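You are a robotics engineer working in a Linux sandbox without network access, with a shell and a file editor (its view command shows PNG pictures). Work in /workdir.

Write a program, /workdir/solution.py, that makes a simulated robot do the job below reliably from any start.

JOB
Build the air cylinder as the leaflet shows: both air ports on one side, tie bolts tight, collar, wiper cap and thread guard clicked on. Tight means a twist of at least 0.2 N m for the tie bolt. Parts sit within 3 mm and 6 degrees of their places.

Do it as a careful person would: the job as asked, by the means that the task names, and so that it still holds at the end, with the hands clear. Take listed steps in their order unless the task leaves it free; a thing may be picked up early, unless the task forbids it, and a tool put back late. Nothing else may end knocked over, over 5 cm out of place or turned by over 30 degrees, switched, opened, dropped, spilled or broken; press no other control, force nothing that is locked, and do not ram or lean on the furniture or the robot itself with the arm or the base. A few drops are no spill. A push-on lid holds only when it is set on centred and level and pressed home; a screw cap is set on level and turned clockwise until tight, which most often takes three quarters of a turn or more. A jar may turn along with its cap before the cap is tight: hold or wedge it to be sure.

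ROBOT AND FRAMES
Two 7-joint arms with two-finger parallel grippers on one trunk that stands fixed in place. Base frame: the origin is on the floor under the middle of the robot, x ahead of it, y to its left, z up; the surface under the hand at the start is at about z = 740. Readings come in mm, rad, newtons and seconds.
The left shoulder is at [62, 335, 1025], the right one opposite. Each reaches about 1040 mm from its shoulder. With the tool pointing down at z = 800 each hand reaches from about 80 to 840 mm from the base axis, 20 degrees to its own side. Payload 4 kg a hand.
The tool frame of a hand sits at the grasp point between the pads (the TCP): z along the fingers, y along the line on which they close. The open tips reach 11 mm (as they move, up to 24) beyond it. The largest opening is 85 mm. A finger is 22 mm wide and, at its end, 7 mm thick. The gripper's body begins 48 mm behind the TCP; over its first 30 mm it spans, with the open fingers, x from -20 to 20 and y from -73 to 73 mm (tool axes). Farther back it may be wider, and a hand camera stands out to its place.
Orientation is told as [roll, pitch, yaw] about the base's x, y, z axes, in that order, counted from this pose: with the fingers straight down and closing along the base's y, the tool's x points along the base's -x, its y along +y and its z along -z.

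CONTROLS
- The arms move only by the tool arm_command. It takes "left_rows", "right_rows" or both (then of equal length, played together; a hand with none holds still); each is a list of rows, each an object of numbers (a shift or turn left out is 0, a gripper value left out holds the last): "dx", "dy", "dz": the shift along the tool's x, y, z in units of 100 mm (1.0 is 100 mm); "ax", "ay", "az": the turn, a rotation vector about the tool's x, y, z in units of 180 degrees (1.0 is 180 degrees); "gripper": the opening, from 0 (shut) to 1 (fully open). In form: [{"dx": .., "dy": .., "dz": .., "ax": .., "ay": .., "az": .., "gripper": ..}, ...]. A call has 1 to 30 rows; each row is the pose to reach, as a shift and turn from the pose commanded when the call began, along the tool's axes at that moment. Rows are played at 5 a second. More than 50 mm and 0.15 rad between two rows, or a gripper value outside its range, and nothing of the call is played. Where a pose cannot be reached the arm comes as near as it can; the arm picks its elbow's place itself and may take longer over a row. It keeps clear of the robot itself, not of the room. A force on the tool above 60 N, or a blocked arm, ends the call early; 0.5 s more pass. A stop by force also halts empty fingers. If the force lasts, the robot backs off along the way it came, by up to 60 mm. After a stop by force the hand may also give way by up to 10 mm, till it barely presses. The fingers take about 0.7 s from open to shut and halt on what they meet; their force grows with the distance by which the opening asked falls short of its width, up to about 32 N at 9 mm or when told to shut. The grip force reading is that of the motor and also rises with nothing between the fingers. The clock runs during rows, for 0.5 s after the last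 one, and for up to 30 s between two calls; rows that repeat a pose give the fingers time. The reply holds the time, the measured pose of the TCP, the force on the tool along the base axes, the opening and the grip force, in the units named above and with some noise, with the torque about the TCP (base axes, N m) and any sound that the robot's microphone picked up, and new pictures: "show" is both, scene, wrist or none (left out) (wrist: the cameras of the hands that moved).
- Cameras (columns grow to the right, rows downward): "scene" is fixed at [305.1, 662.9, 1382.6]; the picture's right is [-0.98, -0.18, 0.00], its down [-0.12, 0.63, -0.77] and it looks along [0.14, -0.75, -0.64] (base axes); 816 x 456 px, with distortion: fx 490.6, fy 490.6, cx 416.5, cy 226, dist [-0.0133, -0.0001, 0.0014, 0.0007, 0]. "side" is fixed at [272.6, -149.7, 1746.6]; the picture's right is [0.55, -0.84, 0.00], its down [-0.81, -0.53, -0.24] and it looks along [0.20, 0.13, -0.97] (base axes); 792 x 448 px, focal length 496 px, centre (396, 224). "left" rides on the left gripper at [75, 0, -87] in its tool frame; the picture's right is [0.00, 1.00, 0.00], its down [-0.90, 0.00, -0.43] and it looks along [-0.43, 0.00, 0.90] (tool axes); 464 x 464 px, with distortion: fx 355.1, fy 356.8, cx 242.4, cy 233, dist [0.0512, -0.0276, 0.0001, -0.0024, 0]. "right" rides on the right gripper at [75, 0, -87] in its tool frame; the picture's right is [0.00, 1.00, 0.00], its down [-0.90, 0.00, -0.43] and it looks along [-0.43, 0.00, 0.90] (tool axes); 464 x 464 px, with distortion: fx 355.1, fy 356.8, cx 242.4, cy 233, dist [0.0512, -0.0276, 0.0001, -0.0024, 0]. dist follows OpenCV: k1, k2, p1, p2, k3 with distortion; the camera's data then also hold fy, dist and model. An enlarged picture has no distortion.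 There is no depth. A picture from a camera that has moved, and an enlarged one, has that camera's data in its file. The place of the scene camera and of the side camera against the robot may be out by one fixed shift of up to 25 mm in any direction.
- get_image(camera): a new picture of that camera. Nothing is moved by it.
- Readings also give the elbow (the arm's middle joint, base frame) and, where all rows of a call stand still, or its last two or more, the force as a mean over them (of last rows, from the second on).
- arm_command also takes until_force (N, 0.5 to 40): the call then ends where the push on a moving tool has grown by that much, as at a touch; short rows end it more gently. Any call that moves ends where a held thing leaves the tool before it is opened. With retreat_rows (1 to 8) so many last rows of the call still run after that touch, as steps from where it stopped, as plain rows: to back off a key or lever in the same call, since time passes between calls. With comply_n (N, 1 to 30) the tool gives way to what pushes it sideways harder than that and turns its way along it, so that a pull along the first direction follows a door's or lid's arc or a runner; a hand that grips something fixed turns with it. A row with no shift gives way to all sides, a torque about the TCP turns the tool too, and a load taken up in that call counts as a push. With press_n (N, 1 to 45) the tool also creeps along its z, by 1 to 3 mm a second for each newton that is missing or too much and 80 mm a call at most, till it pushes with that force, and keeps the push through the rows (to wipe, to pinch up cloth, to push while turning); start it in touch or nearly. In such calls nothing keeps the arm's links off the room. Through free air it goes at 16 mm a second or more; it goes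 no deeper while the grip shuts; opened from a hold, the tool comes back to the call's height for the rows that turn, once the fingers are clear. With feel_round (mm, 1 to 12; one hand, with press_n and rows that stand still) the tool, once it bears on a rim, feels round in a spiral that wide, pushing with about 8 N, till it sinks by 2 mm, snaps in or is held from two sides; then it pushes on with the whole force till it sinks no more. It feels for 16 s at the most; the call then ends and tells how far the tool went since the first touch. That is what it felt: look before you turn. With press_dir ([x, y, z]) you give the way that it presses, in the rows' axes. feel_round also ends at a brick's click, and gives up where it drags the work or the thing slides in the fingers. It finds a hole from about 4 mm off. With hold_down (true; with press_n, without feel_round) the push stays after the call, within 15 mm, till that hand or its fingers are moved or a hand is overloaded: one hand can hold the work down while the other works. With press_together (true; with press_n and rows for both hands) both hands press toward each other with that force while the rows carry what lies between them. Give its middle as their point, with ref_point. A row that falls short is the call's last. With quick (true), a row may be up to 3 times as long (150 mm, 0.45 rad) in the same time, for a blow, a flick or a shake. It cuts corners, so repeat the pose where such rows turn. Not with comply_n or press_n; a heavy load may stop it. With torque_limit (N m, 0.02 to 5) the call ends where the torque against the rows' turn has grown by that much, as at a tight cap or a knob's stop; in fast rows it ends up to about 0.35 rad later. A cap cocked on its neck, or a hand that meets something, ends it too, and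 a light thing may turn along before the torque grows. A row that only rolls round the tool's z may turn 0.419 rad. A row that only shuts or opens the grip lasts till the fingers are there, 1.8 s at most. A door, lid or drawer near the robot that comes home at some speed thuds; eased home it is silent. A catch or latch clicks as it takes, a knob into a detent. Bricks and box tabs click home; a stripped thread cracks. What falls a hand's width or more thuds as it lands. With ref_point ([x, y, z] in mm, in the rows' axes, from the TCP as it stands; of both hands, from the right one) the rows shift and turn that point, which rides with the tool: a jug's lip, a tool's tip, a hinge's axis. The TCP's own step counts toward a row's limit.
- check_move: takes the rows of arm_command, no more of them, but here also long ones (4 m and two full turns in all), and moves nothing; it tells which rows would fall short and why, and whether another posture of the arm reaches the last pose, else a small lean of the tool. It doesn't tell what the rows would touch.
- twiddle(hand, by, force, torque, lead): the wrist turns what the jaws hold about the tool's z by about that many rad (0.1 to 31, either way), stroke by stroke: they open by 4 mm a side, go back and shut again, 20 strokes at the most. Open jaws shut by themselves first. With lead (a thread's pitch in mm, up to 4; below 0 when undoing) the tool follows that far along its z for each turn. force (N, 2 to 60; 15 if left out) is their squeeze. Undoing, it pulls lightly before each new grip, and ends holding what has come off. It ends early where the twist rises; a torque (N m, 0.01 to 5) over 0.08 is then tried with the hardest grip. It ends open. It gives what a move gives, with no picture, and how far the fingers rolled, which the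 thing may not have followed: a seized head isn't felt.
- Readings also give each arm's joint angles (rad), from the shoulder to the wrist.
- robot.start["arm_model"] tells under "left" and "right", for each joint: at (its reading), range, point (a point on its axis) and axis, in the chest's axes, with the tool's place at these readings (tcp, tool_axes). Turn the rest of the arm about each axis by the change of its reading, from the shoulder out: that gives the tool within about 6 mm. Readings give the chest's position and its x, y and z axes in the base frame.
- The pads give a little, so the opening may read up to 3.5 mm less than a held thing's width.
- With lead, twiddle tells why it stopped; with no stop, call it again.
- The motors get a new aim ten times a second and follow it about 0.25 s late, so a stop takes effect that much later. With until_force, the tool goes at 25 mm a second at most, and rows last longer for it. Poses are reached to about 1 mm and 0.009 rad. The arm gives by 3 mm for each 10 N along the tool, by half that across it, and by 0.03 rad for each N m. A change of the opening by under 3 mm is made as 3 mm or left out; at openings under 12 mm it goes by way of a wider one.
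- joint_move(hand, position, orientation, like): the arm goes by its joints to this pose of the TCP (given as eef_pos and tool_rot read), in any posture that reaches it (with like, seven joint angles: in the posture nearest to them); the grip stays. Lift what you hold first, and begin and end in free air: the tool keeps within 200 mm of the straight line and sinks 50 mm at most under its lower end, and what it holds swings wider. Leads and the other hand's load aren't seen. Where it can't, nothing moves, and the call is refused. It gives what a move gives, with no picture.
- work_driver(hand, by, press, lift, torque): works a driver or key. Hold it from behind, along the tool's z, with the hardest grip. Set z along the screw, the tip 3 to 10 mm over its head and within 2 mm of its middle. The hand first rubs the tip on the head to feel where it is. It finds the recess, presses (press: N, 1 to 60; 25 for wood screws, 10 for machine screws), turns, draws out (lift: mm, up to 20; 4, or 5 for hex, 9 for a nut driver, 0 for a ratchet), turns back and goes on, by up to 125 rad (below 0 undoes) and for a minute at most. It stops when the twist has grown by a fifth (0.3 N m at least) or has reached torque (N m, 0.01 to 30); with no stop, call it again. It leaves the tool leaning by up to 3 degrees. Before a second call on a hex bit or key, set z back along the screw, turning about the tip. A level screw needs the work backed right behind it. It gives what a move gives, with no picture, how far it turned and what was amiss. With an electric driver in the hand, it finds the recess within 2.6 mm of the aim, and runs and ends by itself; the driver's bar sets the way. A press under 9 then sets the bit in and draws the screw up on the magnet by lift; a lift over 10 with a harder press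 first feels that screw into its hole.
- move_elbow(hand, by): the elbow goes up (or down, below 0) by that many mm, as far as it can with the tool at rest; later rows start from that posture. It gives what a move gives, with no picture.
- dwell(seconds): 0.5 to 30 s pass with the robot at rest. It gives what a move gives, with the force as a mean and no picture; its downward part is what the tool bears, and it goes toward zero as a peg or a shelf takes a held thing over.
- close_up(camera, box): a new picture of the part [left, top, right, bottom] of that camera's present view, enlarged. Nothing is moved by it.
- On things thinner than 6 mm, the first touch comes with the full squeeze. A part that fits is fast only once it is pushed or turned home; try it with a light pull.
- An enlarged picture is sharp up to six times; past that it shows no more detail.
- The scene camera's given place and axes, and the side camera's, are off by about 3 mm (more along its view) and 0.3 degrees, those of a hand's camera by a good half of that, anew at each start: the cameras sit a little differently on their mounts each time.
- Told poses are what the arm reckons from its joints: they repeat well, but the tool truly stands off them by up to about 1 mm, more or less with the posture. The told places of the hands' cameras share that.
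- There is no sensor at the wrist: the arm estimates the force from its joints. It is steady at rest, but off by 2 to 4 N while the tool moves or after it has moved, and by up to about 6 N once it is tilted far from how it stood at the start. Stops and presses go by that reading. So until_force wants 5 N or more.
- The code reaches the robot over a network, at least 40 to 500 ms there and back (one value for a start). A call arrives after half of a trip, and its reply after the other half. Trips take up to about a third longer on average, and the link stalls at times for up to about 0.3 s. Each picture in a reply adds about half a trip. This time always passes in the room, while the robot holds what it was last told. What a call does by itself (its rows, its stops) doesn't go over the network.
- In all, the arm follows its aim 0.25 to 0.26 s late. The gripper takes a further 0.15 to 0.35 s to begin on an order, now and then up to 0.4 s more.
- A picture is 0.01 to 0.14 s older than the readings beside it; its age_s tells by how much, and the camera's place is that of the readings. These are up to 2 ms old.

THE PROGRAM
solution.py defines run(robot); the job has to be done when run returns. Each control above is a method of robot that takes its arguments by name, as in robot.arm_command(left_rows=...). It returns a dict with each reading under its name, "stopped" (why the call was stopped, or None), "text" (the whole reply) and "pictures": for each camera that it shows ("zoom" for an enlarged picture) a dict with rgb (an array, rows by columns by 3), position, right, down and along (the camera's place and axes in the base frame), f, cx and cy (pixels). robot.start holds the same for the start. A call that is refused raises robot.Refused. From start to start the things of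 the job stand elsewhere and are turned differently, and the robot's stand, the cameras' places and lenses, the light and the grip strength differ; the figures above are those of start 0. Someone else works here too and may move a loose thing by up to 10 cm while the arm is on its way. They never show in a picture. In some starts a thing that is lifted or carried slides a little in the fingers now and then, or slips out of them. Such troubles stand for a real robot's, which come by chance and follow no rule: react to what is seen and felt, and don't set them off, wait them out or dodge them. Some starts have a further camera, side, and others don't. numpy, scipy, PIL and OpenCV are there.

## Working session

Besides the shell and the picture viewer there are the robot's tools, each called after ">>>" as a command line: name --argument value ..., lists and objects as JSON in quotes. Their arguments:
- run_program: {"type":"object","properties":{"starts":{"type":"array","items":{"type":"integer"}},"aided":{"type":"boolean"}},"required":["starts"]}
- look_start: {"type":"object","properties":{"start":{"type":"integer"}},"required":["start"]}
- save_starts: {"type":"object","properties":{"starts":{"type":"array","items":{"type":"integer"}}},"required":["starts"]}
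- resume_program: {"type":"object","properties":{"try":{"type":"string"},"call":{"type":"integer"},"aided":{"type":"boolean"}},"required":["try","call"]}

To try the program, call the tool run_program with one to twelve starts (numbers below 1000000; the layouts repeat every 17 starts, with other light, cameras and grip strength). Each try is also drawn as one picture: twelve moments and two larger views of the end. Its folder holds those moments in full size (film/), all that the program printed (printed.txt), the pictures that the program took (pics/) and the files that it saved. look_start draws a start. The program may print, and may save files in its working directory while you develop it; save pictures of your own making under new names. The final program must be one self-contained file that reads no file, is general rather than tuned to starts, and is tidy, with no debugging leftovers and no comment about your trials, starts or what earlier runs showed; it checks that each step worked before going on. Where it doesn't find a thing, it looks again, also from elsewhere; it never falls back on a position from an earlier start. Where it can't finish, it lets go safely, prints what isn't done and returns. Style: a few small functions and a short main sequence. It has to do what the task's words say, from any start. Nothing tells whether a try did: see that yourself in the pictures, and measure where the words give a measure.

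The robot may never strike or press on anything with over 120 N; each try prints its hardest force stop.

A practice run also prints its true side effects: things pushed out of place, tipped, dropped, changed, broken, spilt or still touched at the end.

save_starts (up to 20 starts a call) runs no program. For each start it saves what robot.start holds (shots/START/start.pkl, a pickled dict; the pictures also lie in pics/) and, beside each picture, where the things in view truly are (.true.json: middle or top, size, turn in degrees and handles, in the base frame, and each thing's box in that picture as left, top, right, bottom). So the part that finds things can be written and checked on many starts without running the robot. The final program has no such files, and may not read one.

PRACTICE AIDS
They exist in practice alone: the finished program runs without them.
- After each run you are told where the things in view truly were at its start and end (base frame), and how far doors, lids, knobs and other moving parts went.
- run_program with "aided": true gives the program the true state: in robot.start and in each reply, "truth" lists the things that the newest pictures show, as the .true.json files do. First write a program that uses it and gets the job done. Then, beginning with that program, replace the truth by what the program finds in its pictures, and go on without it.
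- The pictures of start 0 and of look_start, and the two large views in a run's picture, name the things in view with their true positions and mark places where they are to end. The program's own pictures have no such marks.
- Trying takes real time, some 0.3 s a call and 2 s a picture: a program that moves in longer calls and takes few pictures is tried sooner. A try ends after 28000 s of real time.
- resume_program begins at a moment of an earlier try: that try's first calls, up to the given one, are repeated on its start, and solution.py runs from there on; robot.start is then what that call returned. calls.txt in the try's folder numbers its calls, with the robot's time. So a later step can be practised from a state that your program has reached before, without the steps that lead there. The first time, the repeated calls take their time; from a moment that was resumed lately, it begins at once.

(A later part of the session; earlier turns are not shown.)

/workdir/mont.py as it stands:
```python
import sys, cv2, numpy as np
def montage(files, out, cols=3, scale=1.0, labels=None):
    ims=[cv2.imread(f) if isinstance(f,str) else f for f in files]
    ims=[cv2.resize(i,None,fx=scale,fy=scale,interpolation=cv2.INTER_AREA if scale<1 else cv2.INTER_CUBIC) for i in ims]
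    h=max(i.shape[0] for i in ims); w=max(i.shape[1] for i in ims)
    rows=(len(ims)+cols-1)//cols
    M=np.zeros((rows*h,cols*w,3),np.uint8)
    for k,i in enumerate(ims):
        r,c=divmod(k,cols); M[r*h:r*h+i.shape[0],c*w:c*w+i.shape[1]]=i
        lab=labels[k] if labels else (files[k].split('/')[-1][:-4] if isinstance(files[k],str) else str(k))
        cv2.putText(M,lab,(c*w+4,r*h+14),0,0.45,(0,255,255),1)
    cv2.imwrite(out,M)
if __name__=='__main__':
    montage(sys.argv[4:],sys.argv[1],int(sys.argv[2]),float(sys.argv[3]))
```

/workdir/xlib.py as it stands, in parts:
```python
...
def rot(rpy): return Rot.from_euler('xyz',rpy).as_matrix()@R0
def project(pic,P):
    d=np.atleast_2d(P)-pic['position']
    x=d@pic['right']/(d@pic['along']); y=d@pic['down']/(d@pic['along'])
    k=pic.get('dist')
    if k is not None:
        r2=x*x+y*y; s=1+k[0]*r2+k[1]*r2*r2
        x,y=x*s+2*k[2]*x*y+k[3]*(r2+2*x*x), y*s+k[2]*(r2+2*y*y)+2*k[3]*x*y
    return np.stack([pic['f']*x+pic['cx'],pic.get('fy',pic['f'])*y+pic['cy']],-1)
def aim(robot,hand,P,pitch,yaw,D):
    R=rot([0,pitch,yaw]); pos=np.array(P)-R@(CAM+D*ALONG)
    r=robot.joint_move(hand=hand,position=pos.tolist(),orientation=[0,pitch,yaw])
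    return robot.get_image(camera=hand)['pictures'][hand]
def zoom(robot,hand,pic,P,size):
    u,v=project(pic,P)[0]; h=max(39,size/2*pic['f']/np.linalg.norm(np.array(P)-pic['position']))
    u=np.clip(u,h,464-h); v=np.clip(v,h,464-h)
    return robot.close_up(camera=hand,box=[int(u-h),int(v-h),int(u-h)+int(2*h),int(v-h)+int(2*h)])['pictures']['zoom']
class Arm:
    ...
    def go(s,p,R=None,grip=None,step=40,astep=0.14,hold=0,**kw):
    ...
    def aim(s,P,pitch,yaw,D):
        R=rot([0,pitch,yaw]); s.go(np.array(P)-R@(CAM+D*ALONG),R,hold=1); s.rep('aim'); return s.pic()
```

```bash
cd /workdir; head -8 runs/004_start0/printed.txt | cut -c1-200; python3 - <<'E'
import cv2,glob
from mont import montage
fs=sorted(glob.glob('runs/004_start0/pics/*_zoom.png'))
ims=[cv2.rotate(cv2.imread(f),cv2.ROTATE_180) for f in fs]
k=[0,1,3,6,8,9,10,11]
montage([ims[i] for i in k],'m1.png',4,1.0,[fs[i][-12:-4] for i in k])
print([f[-12:-4] for f in fs])
E
```

```text
aim left t 1.8 pos [427.5 128.5 871.2] err [-0.3 -0.5 -0.3] aerr [0.   0.   0.11] F [0.  0.4 0.1] w 85.1 q [ 0.23   0.511 -0.38   1.852  0.25   0.826  2.403] el [ 260.1  289.2 1392.8]
aim left t 4.3 pos [360.2 128.4 872.1] err [ 0.2 -0.6 -0.1] aerr [ 0.1   0.17 -0.06] F [-0.4  0.5 -0.3] w 85.1 q [1.375 0.309 0.562 2.428 1.061 0.239 1.267] el [  92.1  202.9 1425. ]
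aim left t 6.8 pos [431.1 120.4 871.2] err [-0.1 -0.6 -0.3] aerr [-0.16  0.16 -0.06] F [-0.6 -0.5 -0.6] w 85.1 q [ 0.48   0.49  -0.04   1.836  0.021  0.815  1.812] el [ 238.1  242.9 1396. ]
aim left t 9.1 pos [439.1 117.4 871.5] err [ 0.1 -0.4  0. ] aerr [ 0.    0.23 -0.06] F [-0.3 -0.8 -0.5] w 85.1 q [ 0.611  0.504  0.148  1.81  -0.098  0.838  1.155] el [ 230.1  217.1 1392.9]
aim left t 11.3 pos [447.7 121.3 871.4] err [ 0.4 -0.1 -0.1] aerr [0.19 0.21 0.  ] F [-0.8 -0.4 -0.6] w 85.1 q [ 0.75   0.531  0.375  1.794 -0.243  0.869  0.48 ] el [ 220.9  187.9 1387. ]
aim left t 13.6 pos [450.3 129.1 870.9] err [ 0.1  0.1 -0.6] aerr [-0.12 -0.29 -0.  ] F [ 0.8  0.5 -0.6] w 85.1 q [ 0.873  0.553  0.586  1.817 -0.386  0.881 -0.106] el [ 209.   162.  1380.9]
aim left t 15.4 pos [408.8 129.2 867. ] err [-0.1  0.2 -0.2] aerr [-0.1   0.11 -0.05] F [ 0.1  0.  -0.8] w 85.1 q [ 1.375  0.422  0.824  2.311 -0.253  0.175 -0.41 ] el [ 102.   158.  1406.9]
aim left t 19.0 pos [438.7 159.2 867.1] err [ 0.6  0.1 -0.1] aerr [-0.    0.1  -0.11] F [-0.5  2.4 -1.2] w 85.1 q [-0.517  0.665 -0.895  2.016  0.136  0.555  1.203] el [ 278.2  463.1 1358.9]
['003_zoom', '006_zoom', '010_zoom', '013_zoom', '016_zoom', '020_zoom', '023_zoom', '027_zoom', '031_zoom', '032_zoom', '038_zoom', '042_zoom', '045_zoom']
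```

View /workdir/m1.png

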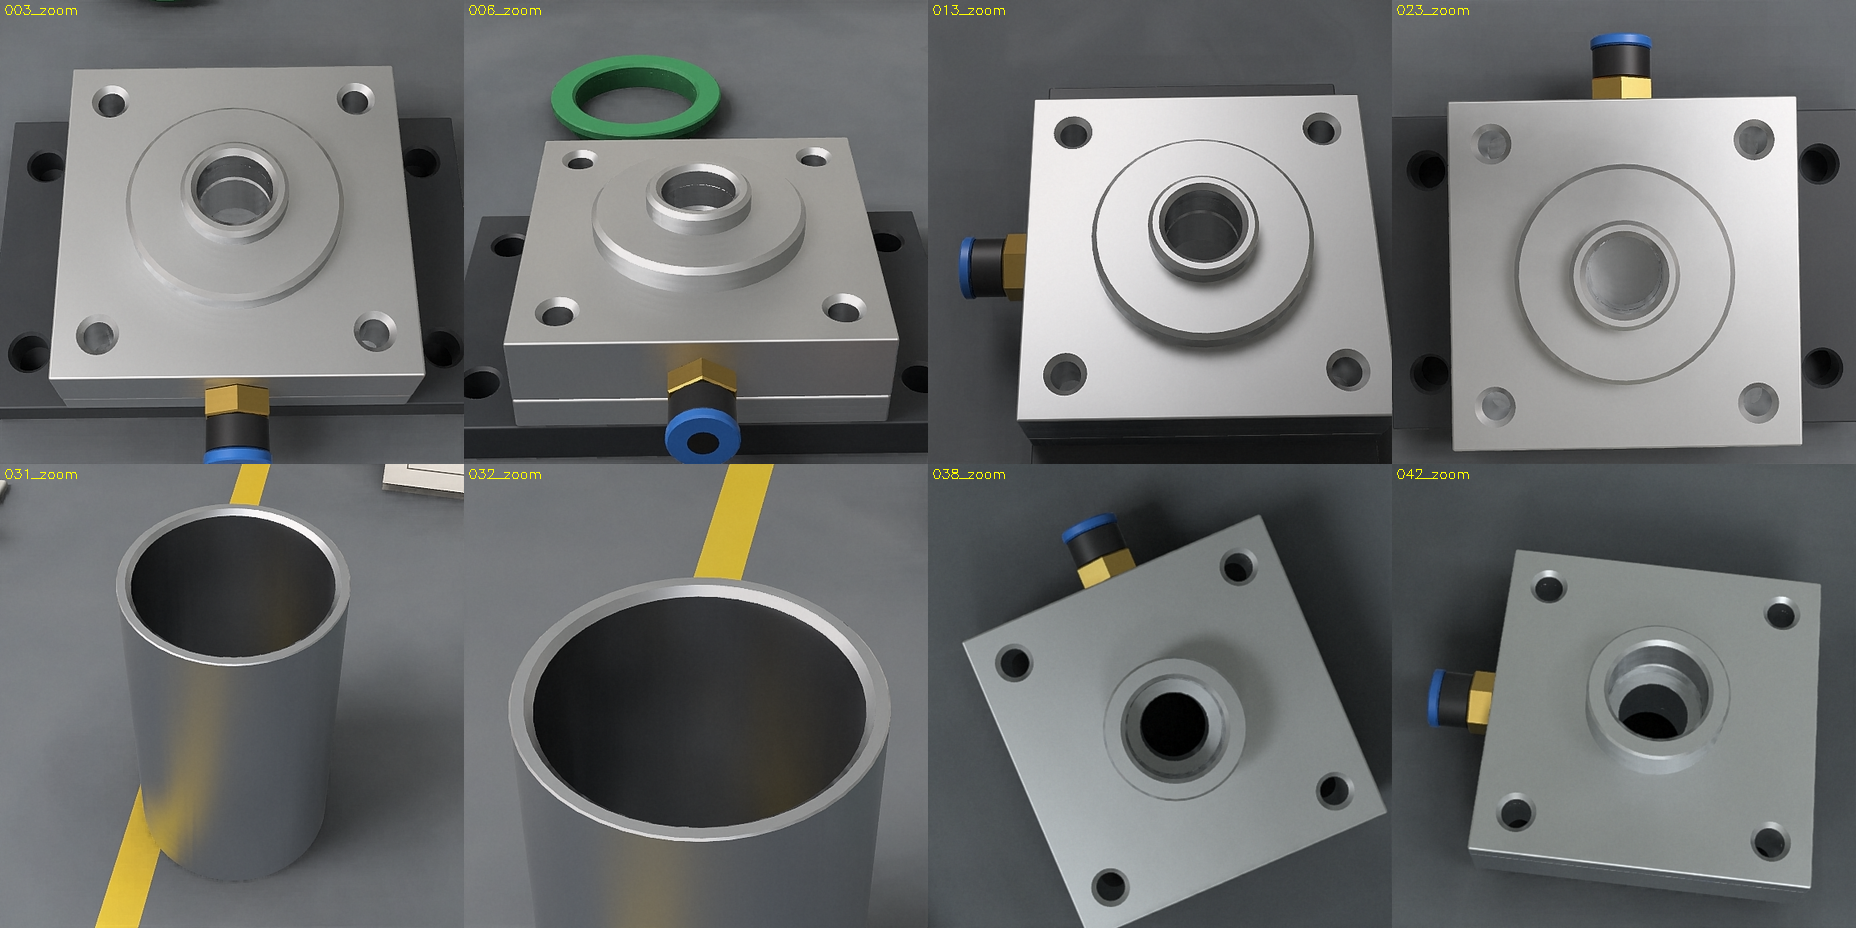

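```bash
cd /workdir; cat xlib.py > solution.py; cat >> solution.py <<'E'
def run(robot):
    L,Rr=Arm(robot,'left'),Arm(robot,'right')
    def top(A,P,size,D=250,yaw=0.3,pitch=0.445):
        p=A.aim(P,pitch,yaw,D); zoom(robot,A.hand,p,P,size); return p
    for P,s in (([342,76,748],50),([365,-69,748],58),([317,264,748],58),([560,150,749],68),([497,-2,750],38),([565,-40,757],68),([508,306,836],68)):
        top(L,P,s,D=260 if P[2]<800 else 200)
    L.go([450,300,1000],rot([0,0,0.3]))
    p=L.aim([566,-120,840],-0.5,0.,330) if 0 else None
    L.go([480,300,1000],rot([0,0,0.3]))
    for P,s in (([393,-172,749],58),([477,-140,750],58),([652,-257,766],38),([262,-232,755],45),([288,-84,755],38),([309,-172,770],58),([566,-167,906],38)):
        top(Rr,P,s,D=330 if P[2]<800 else 200,yaw=0.9,pitch=0.445)
    # gripper of the right hand seen by the left camera
    Rr.go([480,-100,1050],rot([0,0,0.0]))
    L.go([480,230,1050],rot([0,0,0.3]))
    robot.get_image(camera='scene')
    robot.get_image(camera='side')
    p=Rr.aim([566,-200,830],-0.45,0.0,360)
    for z in (770,830,890): zoom(robot,'right',p,[566,-223,z],75)
    zoom(robot,'right',p,[652,-257,755],50); zoom(robot,'right',p,[566,-330,760],110);zoom(robot,'right',p,[477,-140,745],60)
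E
```

```text
(no output)
```

>>> run_program --starts '[0]'

```text
start 0: the program ran to its end; ended at 43 s after 56 calls; force stops 0; side effects: none; picture: runs/005_start0/film.png
truly, at the start (base frame, mm): cylinder base middle [439.0, 129.0, 762.0], turned -89.0 degrees; barrel seal middle [565.0, -40.0, 755.0], turned -90.0 degrees; bumper ring middle [342.0, 76.0, 744.0], turned -72.0 degrees; piston rod middle [309.0, -172.0, 828.0], turned -171.0 degrees; piston seal middle [372.0, -254.0, 744.0], turned -135.0 degrees; guide ring middle [477.0, -140.0, 745.0], turned -15.0 degrees; magnet ring middle [317.0, 264.0, 744.0], turned 68.0 degrees; piston seal middle [393.0, -172.0, 744.0], turned 82.0 degrees; piston disc middle [365.0, -69.0, 744.0], turned -164.0 degrees; cylinder barrel middle [508.0, 306.0, 788.0], turned 102.0 degrees; stepped seal middle [560.0, 150.0, 745.0], turned 162.0 degrees; cylinder head middle [414.0, -362.0, 759.0], turned 96.0 degrees; guide bush middle [652.0, -257.0, 753.0], turned 63.0 degrees; tie bolt middle [566.0, -111.0, 826.0], turned -90.0 degrees; tie bolt middle [566.0, -167.0, 826.0], turned -90.0 degrees; tie bolt middle [566.0, -223.0, 826.0], turned -90.0 degrees
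truly, at the end (base frame, mm): cylinder base middle [439.0, 129.0, 762.0], turned -89.0 degrees; barrel seal middle [565.0, -40.0, 755.0], turned -90.0 degrees; bumper ring middle [342.0, 76.0, 744.0], turned -72.0 degrees; piston rod middle [309.0, -172.0, 828.0], turned -171.0 degrees; piston seal middle [372.0, -254.0, 744.0], turned -135.0 degrees; guide ring middle [477.0, -140.0, 745.0], turned -15.0 degrees; magnet ring middle [317.0, 264.0, 744.0], turned 68.0 degrees; piston seal middle [393.0, -172.0, 744.0], turned 82.0 degrees; piston disc middle [365.0, -69.0, 744.0], turned -164.0 degrees; cylinder barrel middle [508.0, 306.0, 788.0], turned 102.0 degrees; stepped seal middle [560.0, 150.0, 745.0], turned 162.0 degrees; cylinder head middle [414.0, -362.0, 759.0], turned 96.0 degrees; guide bush middle [652.0, -257.0, 753.0], turned 63.0 degrees; tie bolt middle [566.0, -111.0, 826.0], turned -90.0 degrees; tie bolt middle [566.0, -167.0, 826.0], turned -90.0 degrees; tie bolt middle [566.0, -223.0, 826.0], turned -90.0 degrees
[346.  272.7 897.4] err [ 0.2 -0.2  0.2] aerr [ 0.13 -0.08  0.18] F [ 0.4 -0.3 -0.2] w 85.1 q [-0.22   0.506 -0.365  1.874 -0.01   1.196  2.705] el [ 256.1  379.9 1394. ]
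aim left t 9.0 pos [588.7 158.1 898.2] err [-0.1 -0.8  0. ] aerr [0.2  0.06 0.07] F [-0.8 -1.4 -0.4] w 85.1 q [ 0.101  1.056 -0.319  0.73   0.03   1.752  2.524] el [ 424.1  299.1 1233.9]
aim left t 11.2 pos [525.5   6.1 898.9] err [-0.3 -0.8 -0.3] aerr [ 0.08 -0.09  0.2 ] F [ 2.  -1.2 -0.7] w 85.1 q [ 0.335  1.019 -0.33   0.813 -0.049  1.635  2.288] el [ 399.   218.  1247.2]
aim left t 13.1 pos [577.4 -22.6 903.7] err [-16.4   8.5  -2.5] aerr [ 0.18 -0.06  0.04] F [ 1.5 -1.2 -0.9] w 85.1 q [ 0.44   1.319 -0.304  0.096 -0.04   2.037  2.264] el [ 431.   162.  1131.1]
aim left t 16.4 pos [520.9 324.3 923.6] err [-15.9   9.4  -1.6] aerr [0.1  0.03 0.18] F [ 1.1 -0.9 -0.8] w 85.1 q [-0.206  0.812 -0.304  1.164  0.07   1.613  2.773] el [ 356.   398.  1315.9]
aim right t 21.3 pos [ 411.4 -148.2  967.4] err [-0.3  0.3 -0.8] aerr [-0.28  0.02  0.02] F [-0.7  0.9  0.5] w 85.1 q [ 1.061  0.696  0.86   1.424 -0.236  1.6   -2.44 ] el [ 200.1  -95.  1344.1]
aim right t 23.0 pos [ 496.  -117.4  968.6] err [ 0.3 -0.9 -0.6] aerr [-0.2   0.03 -0.12] F [-1.   0.8  1.5] w 85.1 q [ 0.878  0.883  0.812  1.014 -0.312  1.798 -2.436] el [ 275.1  -82.  1288. ]
aim right t 25.9 pos [ 621.7 -202.6  980.7] err [-49.   30.9  -4.5] aerr [-0.16 -0.2   0.18] F [-0.8  2.1 -0.3] w 85.1 q [ 0.401  1.082  0.328  0.374  0.     2.053 -2.431] el [ 405.  -190.1 1220. ]
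aim right t 29.2 pos [ 232.3 -178.1  967.6] err [-48.4  30.4  -6.6] aerr [-0.22 -0.28  0.29] F [0.5 0.9 0.1] w 85.1 q [ 0.977  0.255  0.232  1.95   0.017  1.382 -2.986] el [ 125.2 -244.  1432. ]
aim right t 31.0 pos [257.4 -30.1 967.1] err [-49.3  30.4  -7.1] aerr [-0.07 -0.27  0.18] F [1.2 1.1 1.6] w 85.1 q [ 1.169  0.532  0.321  1.524 -0.136  1.555 -3.061] el [ 148.9 -134.  1386.3]
aim right t 32.7 pos [ 279.2 -118.8  982.4] err [-48.5  29.7  -6.8] aerr [ 0.01 -0.27  0.04] F [0.4 2.1 0.9] w 85.1 q [ 1.119  0.405  0.44   1.695 -0.07   1.51  -2.896] el [ 139.1 -180.9 1410.1]
aim right t 35.1 pos [ 536.  -112.7  989.6] err [-48.7  30.7  -5.6] aerr [-0.01 -0.19  0.07] F [-0.9  1.8  1.2] w 85.1 q [ 0.672  0.916  0.466  0.735 -0.126  1.925 -2.566] el [ 326.3 -126.1 1278.9]
aim right t 41.6 pos [ 341.9 -169.6 1002.6] err [-48.5  30.4  -6.7] aerr [ 0.21 -0.11 -0.01] F [-0.8  0.1  1.3] w 85.1 q [ 1.81   1.112  2.433  2.258 -0.963  1.492 -2.384] el [ -13.3   42.  1208. ]
```

```bash
cd /workdir; cat > vt.py <<'E'
import numpy as np, cv2, json, glob
from xlib import project, rot
from mont import montage
def load(f):
    f=f.replace('.png','').replace('.json','')
    p={k:(np.array(v) if isinstance(v,list) else v) for k,v in json.load(open(f+'.json')).items()}
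    p['rgb']=cv2.imread(f+'.png')[:,:,::-1].copy(); return p
def ray(p,uv):
    uv=np.atleast_2d(uv).astype(float)
    K=np.array([[p['f'],0,p['cx']],[0,p.get('fy',p['f']),p['cy']],[0,0,1]])
    xy=cv2.undistortPoints(uv[:,None],K,np.array(p.get('dist',np.zeros(5)),float))[:,0]
    return xy[:,:1]*p['right']+xy[:,1:]*p['down']+p['along']
def onz(p,uv,z):
    d=ray(p,uv); return p['position']+d*((z-p['position'][2])/d[:,2:])
def warp(p,O,ex,ey,a,b,s):
    A,B=np.meshgrid(np.arange(a[0],a[1],1/s),np.arange(b[1],b[0],-1/s))
    P=np.array(O)+A[...,None]*np.array(ex)+B[...,None]*np.array(ey)
    uv=project(p,P.reshape(-1,3)).reshape(*A.shape,2).astype(np.float32)
    return cv2.remap(p['rgb'][:,:,::-1],uv[...,0],uv[...,1],cv2.INTER_CUBIC)
def grid(im,a,b,s,step,col=(0,255,255),alpha=0.25):
    o=im.copy()
    for x in np.arange(np.ceil(a[0]/step)*step,a[1],step):
        u=int(round((x-a[0])*s)); cv2.line(o,(u,0),(u,im.shape[0]),col,1)
    for y in np.arange(np.ceil(b[0]/step)*step,b[1],step):
        v=int(round((b[1]-y)*s)); cv2.line(o,(0,v),(im.shape[1],v),col,1)
    im=cv2.addWeighted(o,alpha,im,1-alpha,0)
    for x in np.arange(np.ceil(a[0]/step)*step,a[1],step): cv2.putText(im,f'{x:.0f}',(int((x-a[0])*s)+1,im.shape[0]-4),0,0.35,col,1)
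    for y in np.arange(np.ceil(b[0]/step)*step,b[1],step): cv2.putText(im,f'{y:.0f}',(1,int((b[1]-y)*s)-2),0,0.35,col,1)
    return im
def sideview(p,xy,a,b,s,step=10):
    d=np.array([*xy,0.])-p['position']; d[2]=0; d/=np.linalg.norm(d); ex=np.cross(d,[0,0,1.])
    return grid(warp(p,[*xy,0],ex,[0,0,1],a,b,s),a,b,s,step)
E
python3 - <<'E'
from vt import *
fs=sorted(glob.glob('runs/005_start0/pics/*_zoom.png'))
ims=[cv2.rotate(cv2.imread(f),cv2.ROTATE_180) for f in fs]
montage(ims,'m1.png',7,0.6,[f[-12:-4] for f in fs])
ims=[]
for s,c in ((0,'side'),(12,'side'),(2,'side'),(0,'right')):
    p=load(f'shots/{s}/pics/000_{c}.png') 
    ims.append(grid(warp(p,[0,0,740],[0,-1,0],[1,0,0],(-500,700),(150,1150),0.6),(-500,700),(150,1150),0.6,100))
montage(ims,'m2.png',2,1)
E
```

```text
(no output)
```

View /workdir/m1.png

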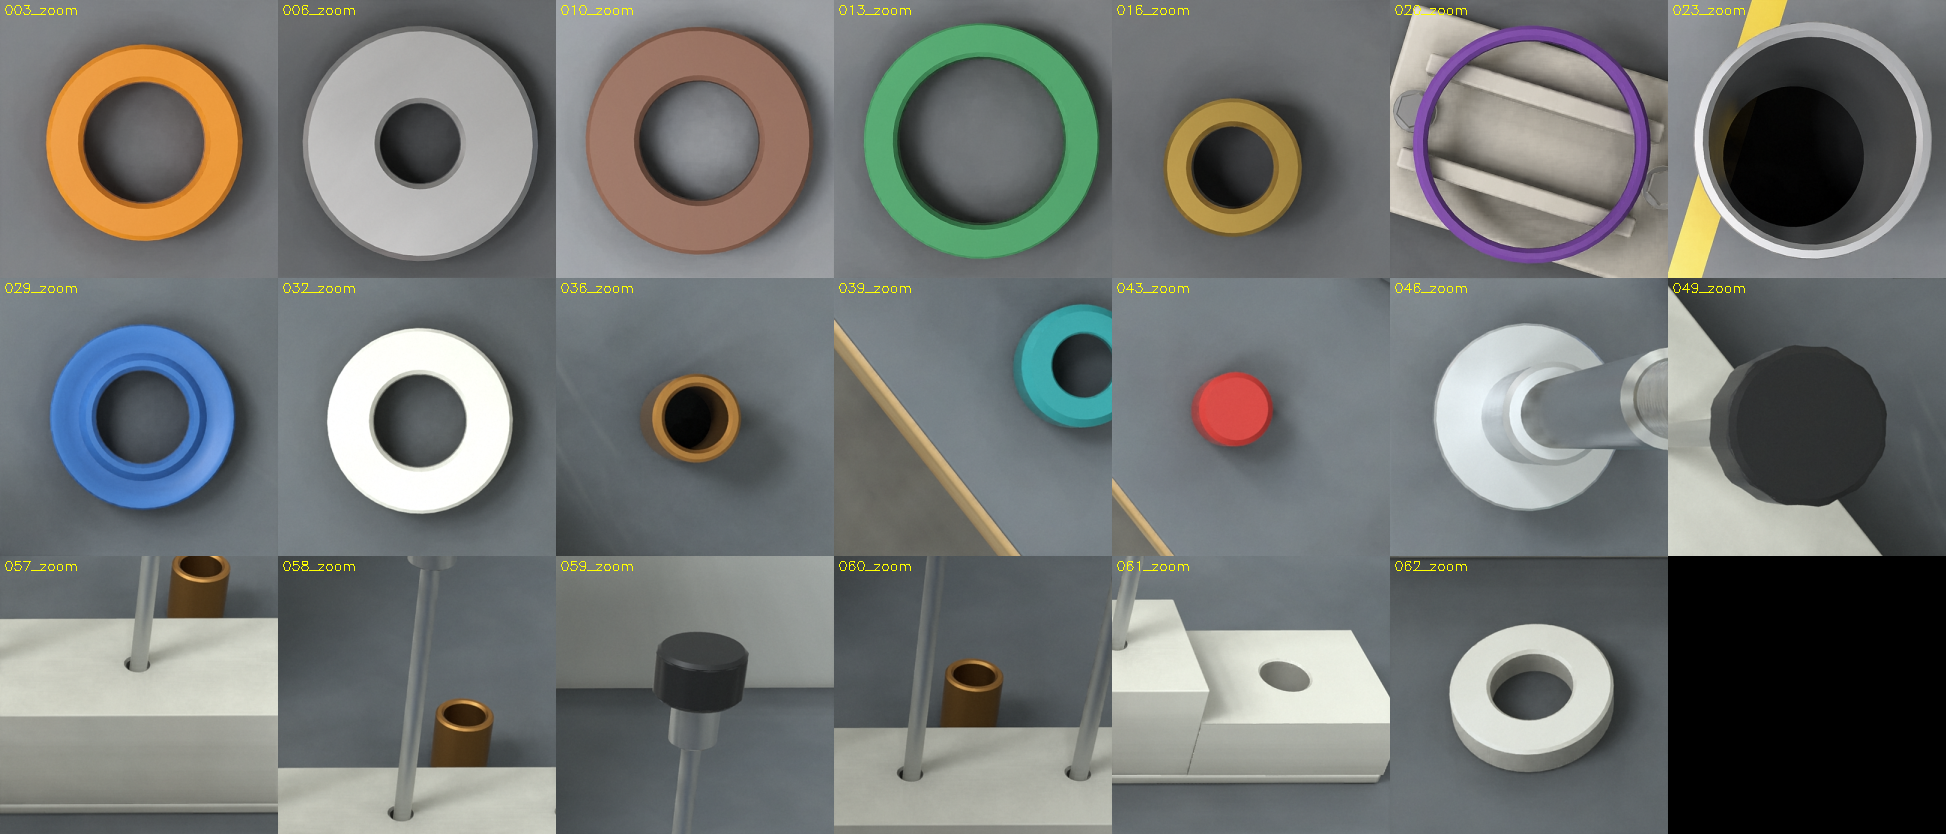

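View /workdir/m2.png

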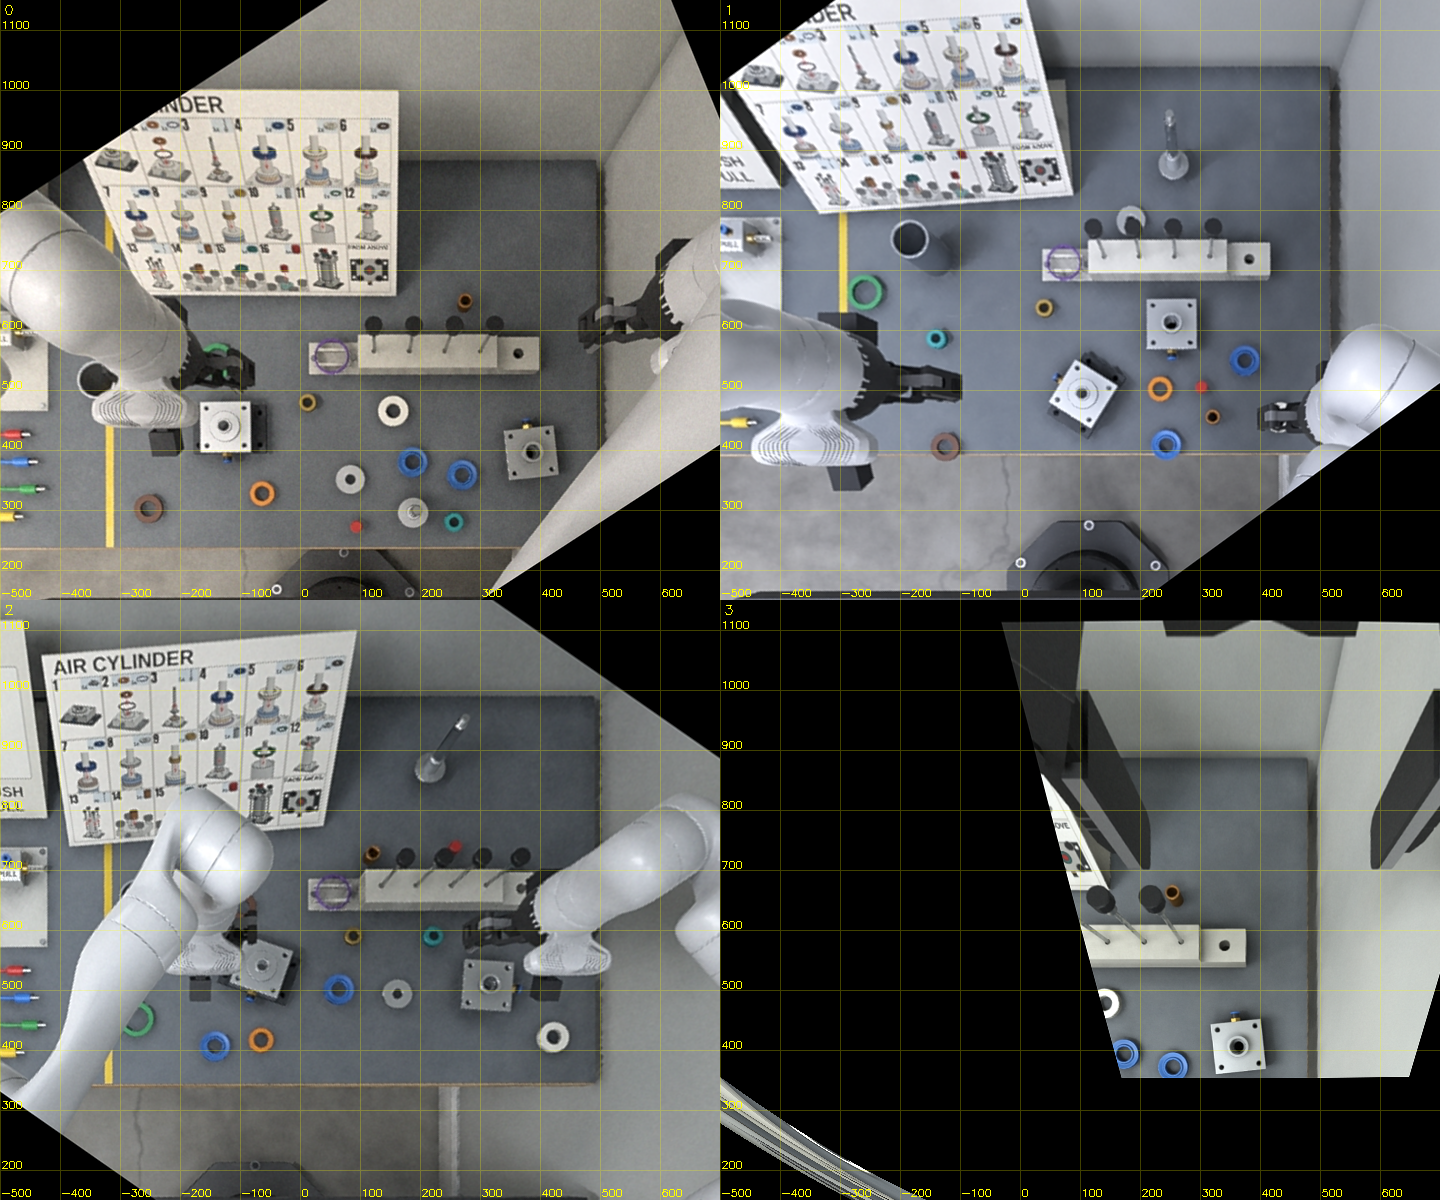

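```bash
cd /workdir; cat > meas.py <<'E'
from vt import *
from scipy.ndimage import map_coordinates, gaussian_filter1d
from scipy.optimize import least_squares
def polar(p,c,z,rs,n=180):
    a=np.arange(n)*2*np.pi/n
    P=np.stack([c[0]+np.outer(np.cos(a),rs),c[1]+np.outer(np.sin(a),rs),np.full((n,len(rs)),z)],-1)
    uv=project(p,P.reshape(-1,3))
    return np.stack([map_coordinates(p['rgb'][...,k].astype(float),[uv[:,1],uv[:,0]],order=1,mode='nearest') for k in range(3)],-1).reshape(n,len(rs),3),a
def fitc(p,c,z,r,w):
    c=np.array(c,float)
    for it in range(4):
        rs=np.arange(r-w,r+w,0.03); I,a=polar(p,c,z,rs)
        g=np.linalg.norm(gaussian_filter1d(I,4,axis=1,order=1),axis=2); e=rs[g.argmax(1)]
        f=least_squares(lambda x:x[0]*np.cos(a)+x[1]*np.sin(a)+x[2]-e,[0,0,r],loss='cauchy',f_scale=0.1)
        c+=f.x[:2]; r=f.x[2]; w=max(0.6,w/2)
    return c,r,np.median(abs(f.fun))
def edges(p,c,z,rmax):
    rs=np.arange(1,rmax,0.03); I,a=polar(p,c,z,rs)
    g=np.median(np.linalg.norm(gaussian_filter1d(I,3,axis=1,order=1),axis=2),axis=0)
    return [(round(2*rs[i],2),round(g[i],1)) for i in range(1,len(g)-1) if g[i]>g[i-1] and g[i]>=g[i+1] and g[i]>0.45]
if __name__=='__main__':
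  for name,f,z,r in (('bumper',3,748,20),('disc',6,748,24),('magnet',10,748,23.5),('green',13,749,28.5),('collar',16,752,14),('purple',20,757,28.5),('barrel',23,836,28.5),('blue',29,749,24.5),('white',32,750,24.5),('bush',36,766,11.5),('cap',39,754,17),('guard',43,758,9),('flange',46,770,24),('knob',49,906,12.5)):
    p=load(f'runs/005_start0/pics/{f:03d}_zoom.png')
    uv0={3:(144,143),6:(142,143),10:(143,140),13:(147,141),16:(122,166),20:(142,144),23:(145,140),29:(142,138),32:(142,142),36:(140,139),39:(249,88),43:(123,130),46:(138,139),49:(133,149)}[f]
    c=onz(p,463-np.array(uv0)/0.6,z)[0][:2]
    c,r,e=fitc(p,c,z,r,1.5)
    print(name,np.round(c,1),round(2*r,2),round(e,2),'h',round(p['position'][2]-z),[(float(a),float(b)) for a,b in edges(p,c,z,r+2)])
  p=load('runs/003_start0/pics/003_zoom.png')
  c,r,e=fitc(p,onz(p,(463-232,463-205),780)[0][:2],780,24.5,1); print('base',c,2*r,edges(p,c,780,26)); print(edges(p,c,785,14))
  for uv in ((123,98),(339,95),(126,314),(343,311)):
    c1,r,e=fitc(p,onz(p,463-np.array(uv),774)[0][:2],774,4.7,1); print(c1-c,np.hypot(*(c1-c))*2**.5,2*r,edges(p,c1,774,6))
  p=load('runs/004_start0/pics/038_zoom.png')
  c,r,e=fitc(p,onz(p,(463-246,463-265),778)[0][:2],778,15,1); print('head',c,2*r,edges(p,c,778,18))
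E
python3 meas.py | sed 's/np.float64//g'
python3 - <<'E'
from vt import *
a='runs/003_start0/pics/';b='runs/005_start0/pics/'
ims=[sideview(load(a+'016_zoom'),(310,-173),(-35,35),(730,820),6),sideview(load(a+'018_zoom'),(310,-173),(-35,35),(840,930),6),
sideview(load('runs/004_start0/pics/006_zoom'),(440,129),(-35,35),(730,820),6),sideview(load(b+'059_zoom'),(566,-223),(-35,35),(840,930),6),
sideview(load(a+'014_zoom'),(494,-5),(-35,35),(720,810),6),sideview(load(a+'016_zoom'),(288,-84),(-35,35),(720,810),6),sideview(load(b+'057_zoom'),(566,-223),(-35,35),(730,820),6),sideview(load(a+'013_zoom'),(393,-172),(-35,35),(720,810),6)]
montage(ims,'m1.png',4,1)
E
```

```text
bumper [341.1  74.3] 40.17 0.0 h 260 [(24.44, 7.7), (24.98, 9.1), (27.14, 6.2), (38.3, 5.5), (40.16, 12.6)]
disc [363.9 -70.7] 46.36 0.0 h 259 [(16.7, 12.8), (17.42, 0.5), (18.92, 12.8), (19.52, 0.5), (46.4, 13.6), (48.56, 10.1), (49.16, 0.5)]
magnet [316.2 263. ] 46.34 0.09 h 260 [(14.54, 0.5), (15.08, 0.5), (15.5, 0.5), (15.8, 0.5), (16.1, 0.5), (16.22, 0.5), (16.4, 0.5), (16.58, 0.5), (16.7, 0.5), (17.12, 0.6), (17.24, 0.6), (17.54, 0.5), (17.66, 0.5), (17.78, 0.5), (17.96, 0.5), (18.38, 0.6), (18.5, 0.6), (18.68, 0.5), (18.86, 0.6), (19.4, 0.7), (19.7, 0.6), (19.88, 0.7), (20.06, 0.7), (20.3, 0.6), (20.66, 0.6), (20.9, 0.6), (21.26, 0.6), (21.38, 0.6), (21.5, 0.6), (21.8, 0.5), (21.92, 0.5), (22.1, 0.5), (22.52, 0.5), (22.82, 0.5), (23.6, 0.8), (24.32, 2.1), (24.74, 1.2), (25.16, 2.8), (26.0, 1.5), (26.12, 1.7), (26.24, 1.2), (26.54, 0.6), (26.84, 0.5), (46.28, 4.7), (47.78, 0.9), (48.14, 0.7), (48.32, 0.7), (48.74, 0.5), (48.86, 0.5), (49.1, 0.5), (49.22, 0.5), (49.58, 0.5), (49.82, 0.5)]
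green [559.3 148.3] 56.85 0.06 h 259 [(38.84, 0.5), (39.56, 1.1), (40.46, 2.2), (40.7, 2.8), (41.3, 3.2), (42.14, 0.5), (42.98, 2.3), (43.28, 1.1), (56.78, 5.4), (57.56, 2.2)]
collar [490.3  -1. ] 27.31 0.08 h 257 [(16.1, 4.0), (16.4, 4.9), (17.18, 1.6), (17.66, 1.6), (17.78, 1.5), (18.56, 0.5), (19.16, 0.6), (26.18, 0.5), (27.32, 7.7), (28.04, 1.2), (28.46, 1.7)]
purple [563.9 -41.7] 57.36 0.03 h 257 [(17.24, 0.5), (17.42, 0.5), (18.08, 0.5), (18.86, 0.5), (19.16, 0.5), (19.46, 0.5), (19.76, 0.5), (20.06, 0.5), (20.3, 0.5), (20.42, 0.5), (20.54, 0.5), (29.84, 0.5), (30.08, 0.5), (30.98, 0.5), (31.16, 0.5), (32.12, 0.5), (33.44, 0.5), (34.52, 0.5), (34.64, 0.5), (35.48, 0.5), (35.6, 0.5), (35.72, 0.5), (41.54, 0.5), (41.78, 0.5), (41.9, 0.5), (42.08, 0.5), (42.2, 0.5), (43.04, 0.5), (43.46, 0.5), (44.3, 0.5), (44.48, 0.5), (44.78, 0.5), (45.08, 0.5), (45.26, 0.5), (45.62, 0.6), (45.86, 0.6), (46.16, 0.6), (46.46, 0.7), (46.7, 0.6), (46.82, 0.6), (47.06, 0.6), (47.54, 0.6), (47.72, 0.6), (47.96, 0.5), (48.56, 0.7), (48.74, 0.7), (49.1, 1.1), (49.88, 6.3), (50.42, 7.4), (52.64, 4.1), (55.58, 3.6), (57.32, 9.2)]
barrel [508.1 304.3] 57.19 0.03 h 198 [(49.82, 8.3), (50.3, 7.9), (53.12, 7.1), (57.2, 12.2)]
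blue [ 393.4 -173.4] 47.26 0.03 h 329 [(24.08, 6.8), (26.48, 4.1), (29.48, 4.8), (33.2, 4.8), (44.6, 0.5), (44.78, 0.5), (44.9, 0.5), (45.2, 0.5), (45.32, 0.5), (45.5, 0.5), (45.62, 0.5), (45.74, 0.5), (46.16, 0.5), (46.28, 0.5), (47.18, 7.6), (48.08, 3.9)]
white [ 477.5 -141.9] 48.11 0.0 h 329 [(23.0, 0.5), (24.26, 15.0), (26.48, 5.3), (46.46, 6.2), (47.3, 0.5), (48.14, 21.4), (48.92, 0.8)]
bush [ 651.4 -257.9] 22.0 0.06 h 325 [(15.86, 3.7), (16.58, 3.9), (16.88, 5.9), (17.06, 6.7), (21.98, 6.0), (22.82, 2.2), (23.0, 2.2)]
cap [ 292.3 -240. ] 31.24 0.03 h 324 [(16.04, 7.7), (16.22, 7.5), (31.22, 5.5)]
guard [286.1 -80.2] 18.56 0.0 h 319 [(15.86, 2.2), (18.56, 5.1), (19.7, 0.5), (21.38, 0.5), (21.86, 0.5)]
flange [ 308.6 -172.1] 46.9 0.09 h 323 [(23.24, 0.5), (45.92, 1.4), (46.04, 1.2), (46.94, 7.3), (47.66, 2.1), (47.78, 2.4)]
knob [ 565.2 -168.3] 24.27 0.09 h 194 [(24.2, 3.5)]
base [445.5791765  128.36412722] 48.241238218085556 [((15.26), (0.8)), ((15.8), (1.2)), ((16.16), (1.3)), ((16.64), (0.7)), ((16.94), (0.6)), ((17.24), (0.8)), ((17.36), (0.8)), ((17.48), (0.8)), ((17.6), (0.7)), ((17.9), (1.1)), ((18.08), (1.1)), ((18.68), (3.0)), ((18.8), (3.2)), ((19.46), (0.8)), ((19.58), (0.8)), ((20.36), (0.7)), ((21.08), (2.2)), ((21.44), (2.7)), ((21.56), (2.3)), ((22.1), (0.7)), ((22.34), (0.6)), ((23.42), (4.0)), ((23.96), (3.2)), ((24.62), (0.7)), ((24.92), (0.5)), ((46.34), (0.8)), ((46.52), (0.8)), ((46.76), (0.8)), ((47.06), (0.8)), ((47.36), (0.9)), ((48.26), (5.6)), ((49.28), (0.8))]
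[((15.14), (0.8)), ((15.38), (1.0)), ((15.56), (1.2)), ((15.68), (1.2)), ((15.8), (1.1)), ((16.04), (1.2)), ((16.58), (0.7)), ((16.76), (0.7)), ((16.94), (0.6)), ((17.36), (1.0)), ((17.78), (1.4)), ((18.2), (2.0)), ((18.44), (2.5)), ((19.1), (1.1)), ((19.4), (0.9)), ((19.82), (0.7)), ((20.0), (0.9)), ((20.18), (0.8)), ((20.66), (1.5)), ((20.78), (1.3)), ((20.9), (1.3)), ((21.02), (1.4)), ((21.2), (1.2)), ((21.38), (1.0)), ((21.68), (0.8)), ((22.22), (0.8)), ((23.24), (4.9)), ((24.26), (0.6))]
[30.35266972 30.20661824] 60.559464084435405 9.402299747735075 [((6.14), (1.0)), ((6.5), (1.3)), ((6.62), (1.3)), ((6.8), (1.0)), ((8.48), (0.8)), ((9.38), (9.2)), ((10.34), (0.8))]
[ 31.10136053 -30.22049936] 61.32818615086255 9.394129676464216 [((3.08), (0.5)), ((3.32), (0.5)), ((5.12), (0.5)), ((6.38), (3.1)), ((6.62), (2.3)), ((6.74), (2.3)), ((8.54), (0.5)), ((9.38), (5.5)), ((10.4), (0.5))]
[-30.08348402  29.48130535] 59.56783319456683 9.373151730947127 [((6.08), (0.7)), ((6.5), (1.3)), ((8.42), (1.4)), ((9.38), (15.0)), ((10.28), (1.6))]
[-29.35156508 -30.96926587] 60.3425190250677 9.398540686909675 [((2.36), (0.5)), ((6.08), (0.9)), ((6.38), (0.9)), ((6.68), (1.1)), ((8.54), (0.8)), ((9.44), (7.7)), ((10.34), (0.7))]
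head [ 405.15225306 -363.44721215] 32.07671953640772 [((15.02), (2.8)), ((16.16), (2.8)), ((16.4), (1.3)), ((16.82), (0.5)), ((21.5), (0.6)), ((21.68), (0.7)), ((21.86), (0.7)), ((22.28), (0.9)), ((23.0), (3.1)), ((25.1), (6.8)), ((32.06), (4.9)), ((33.14), (3.0))]
```

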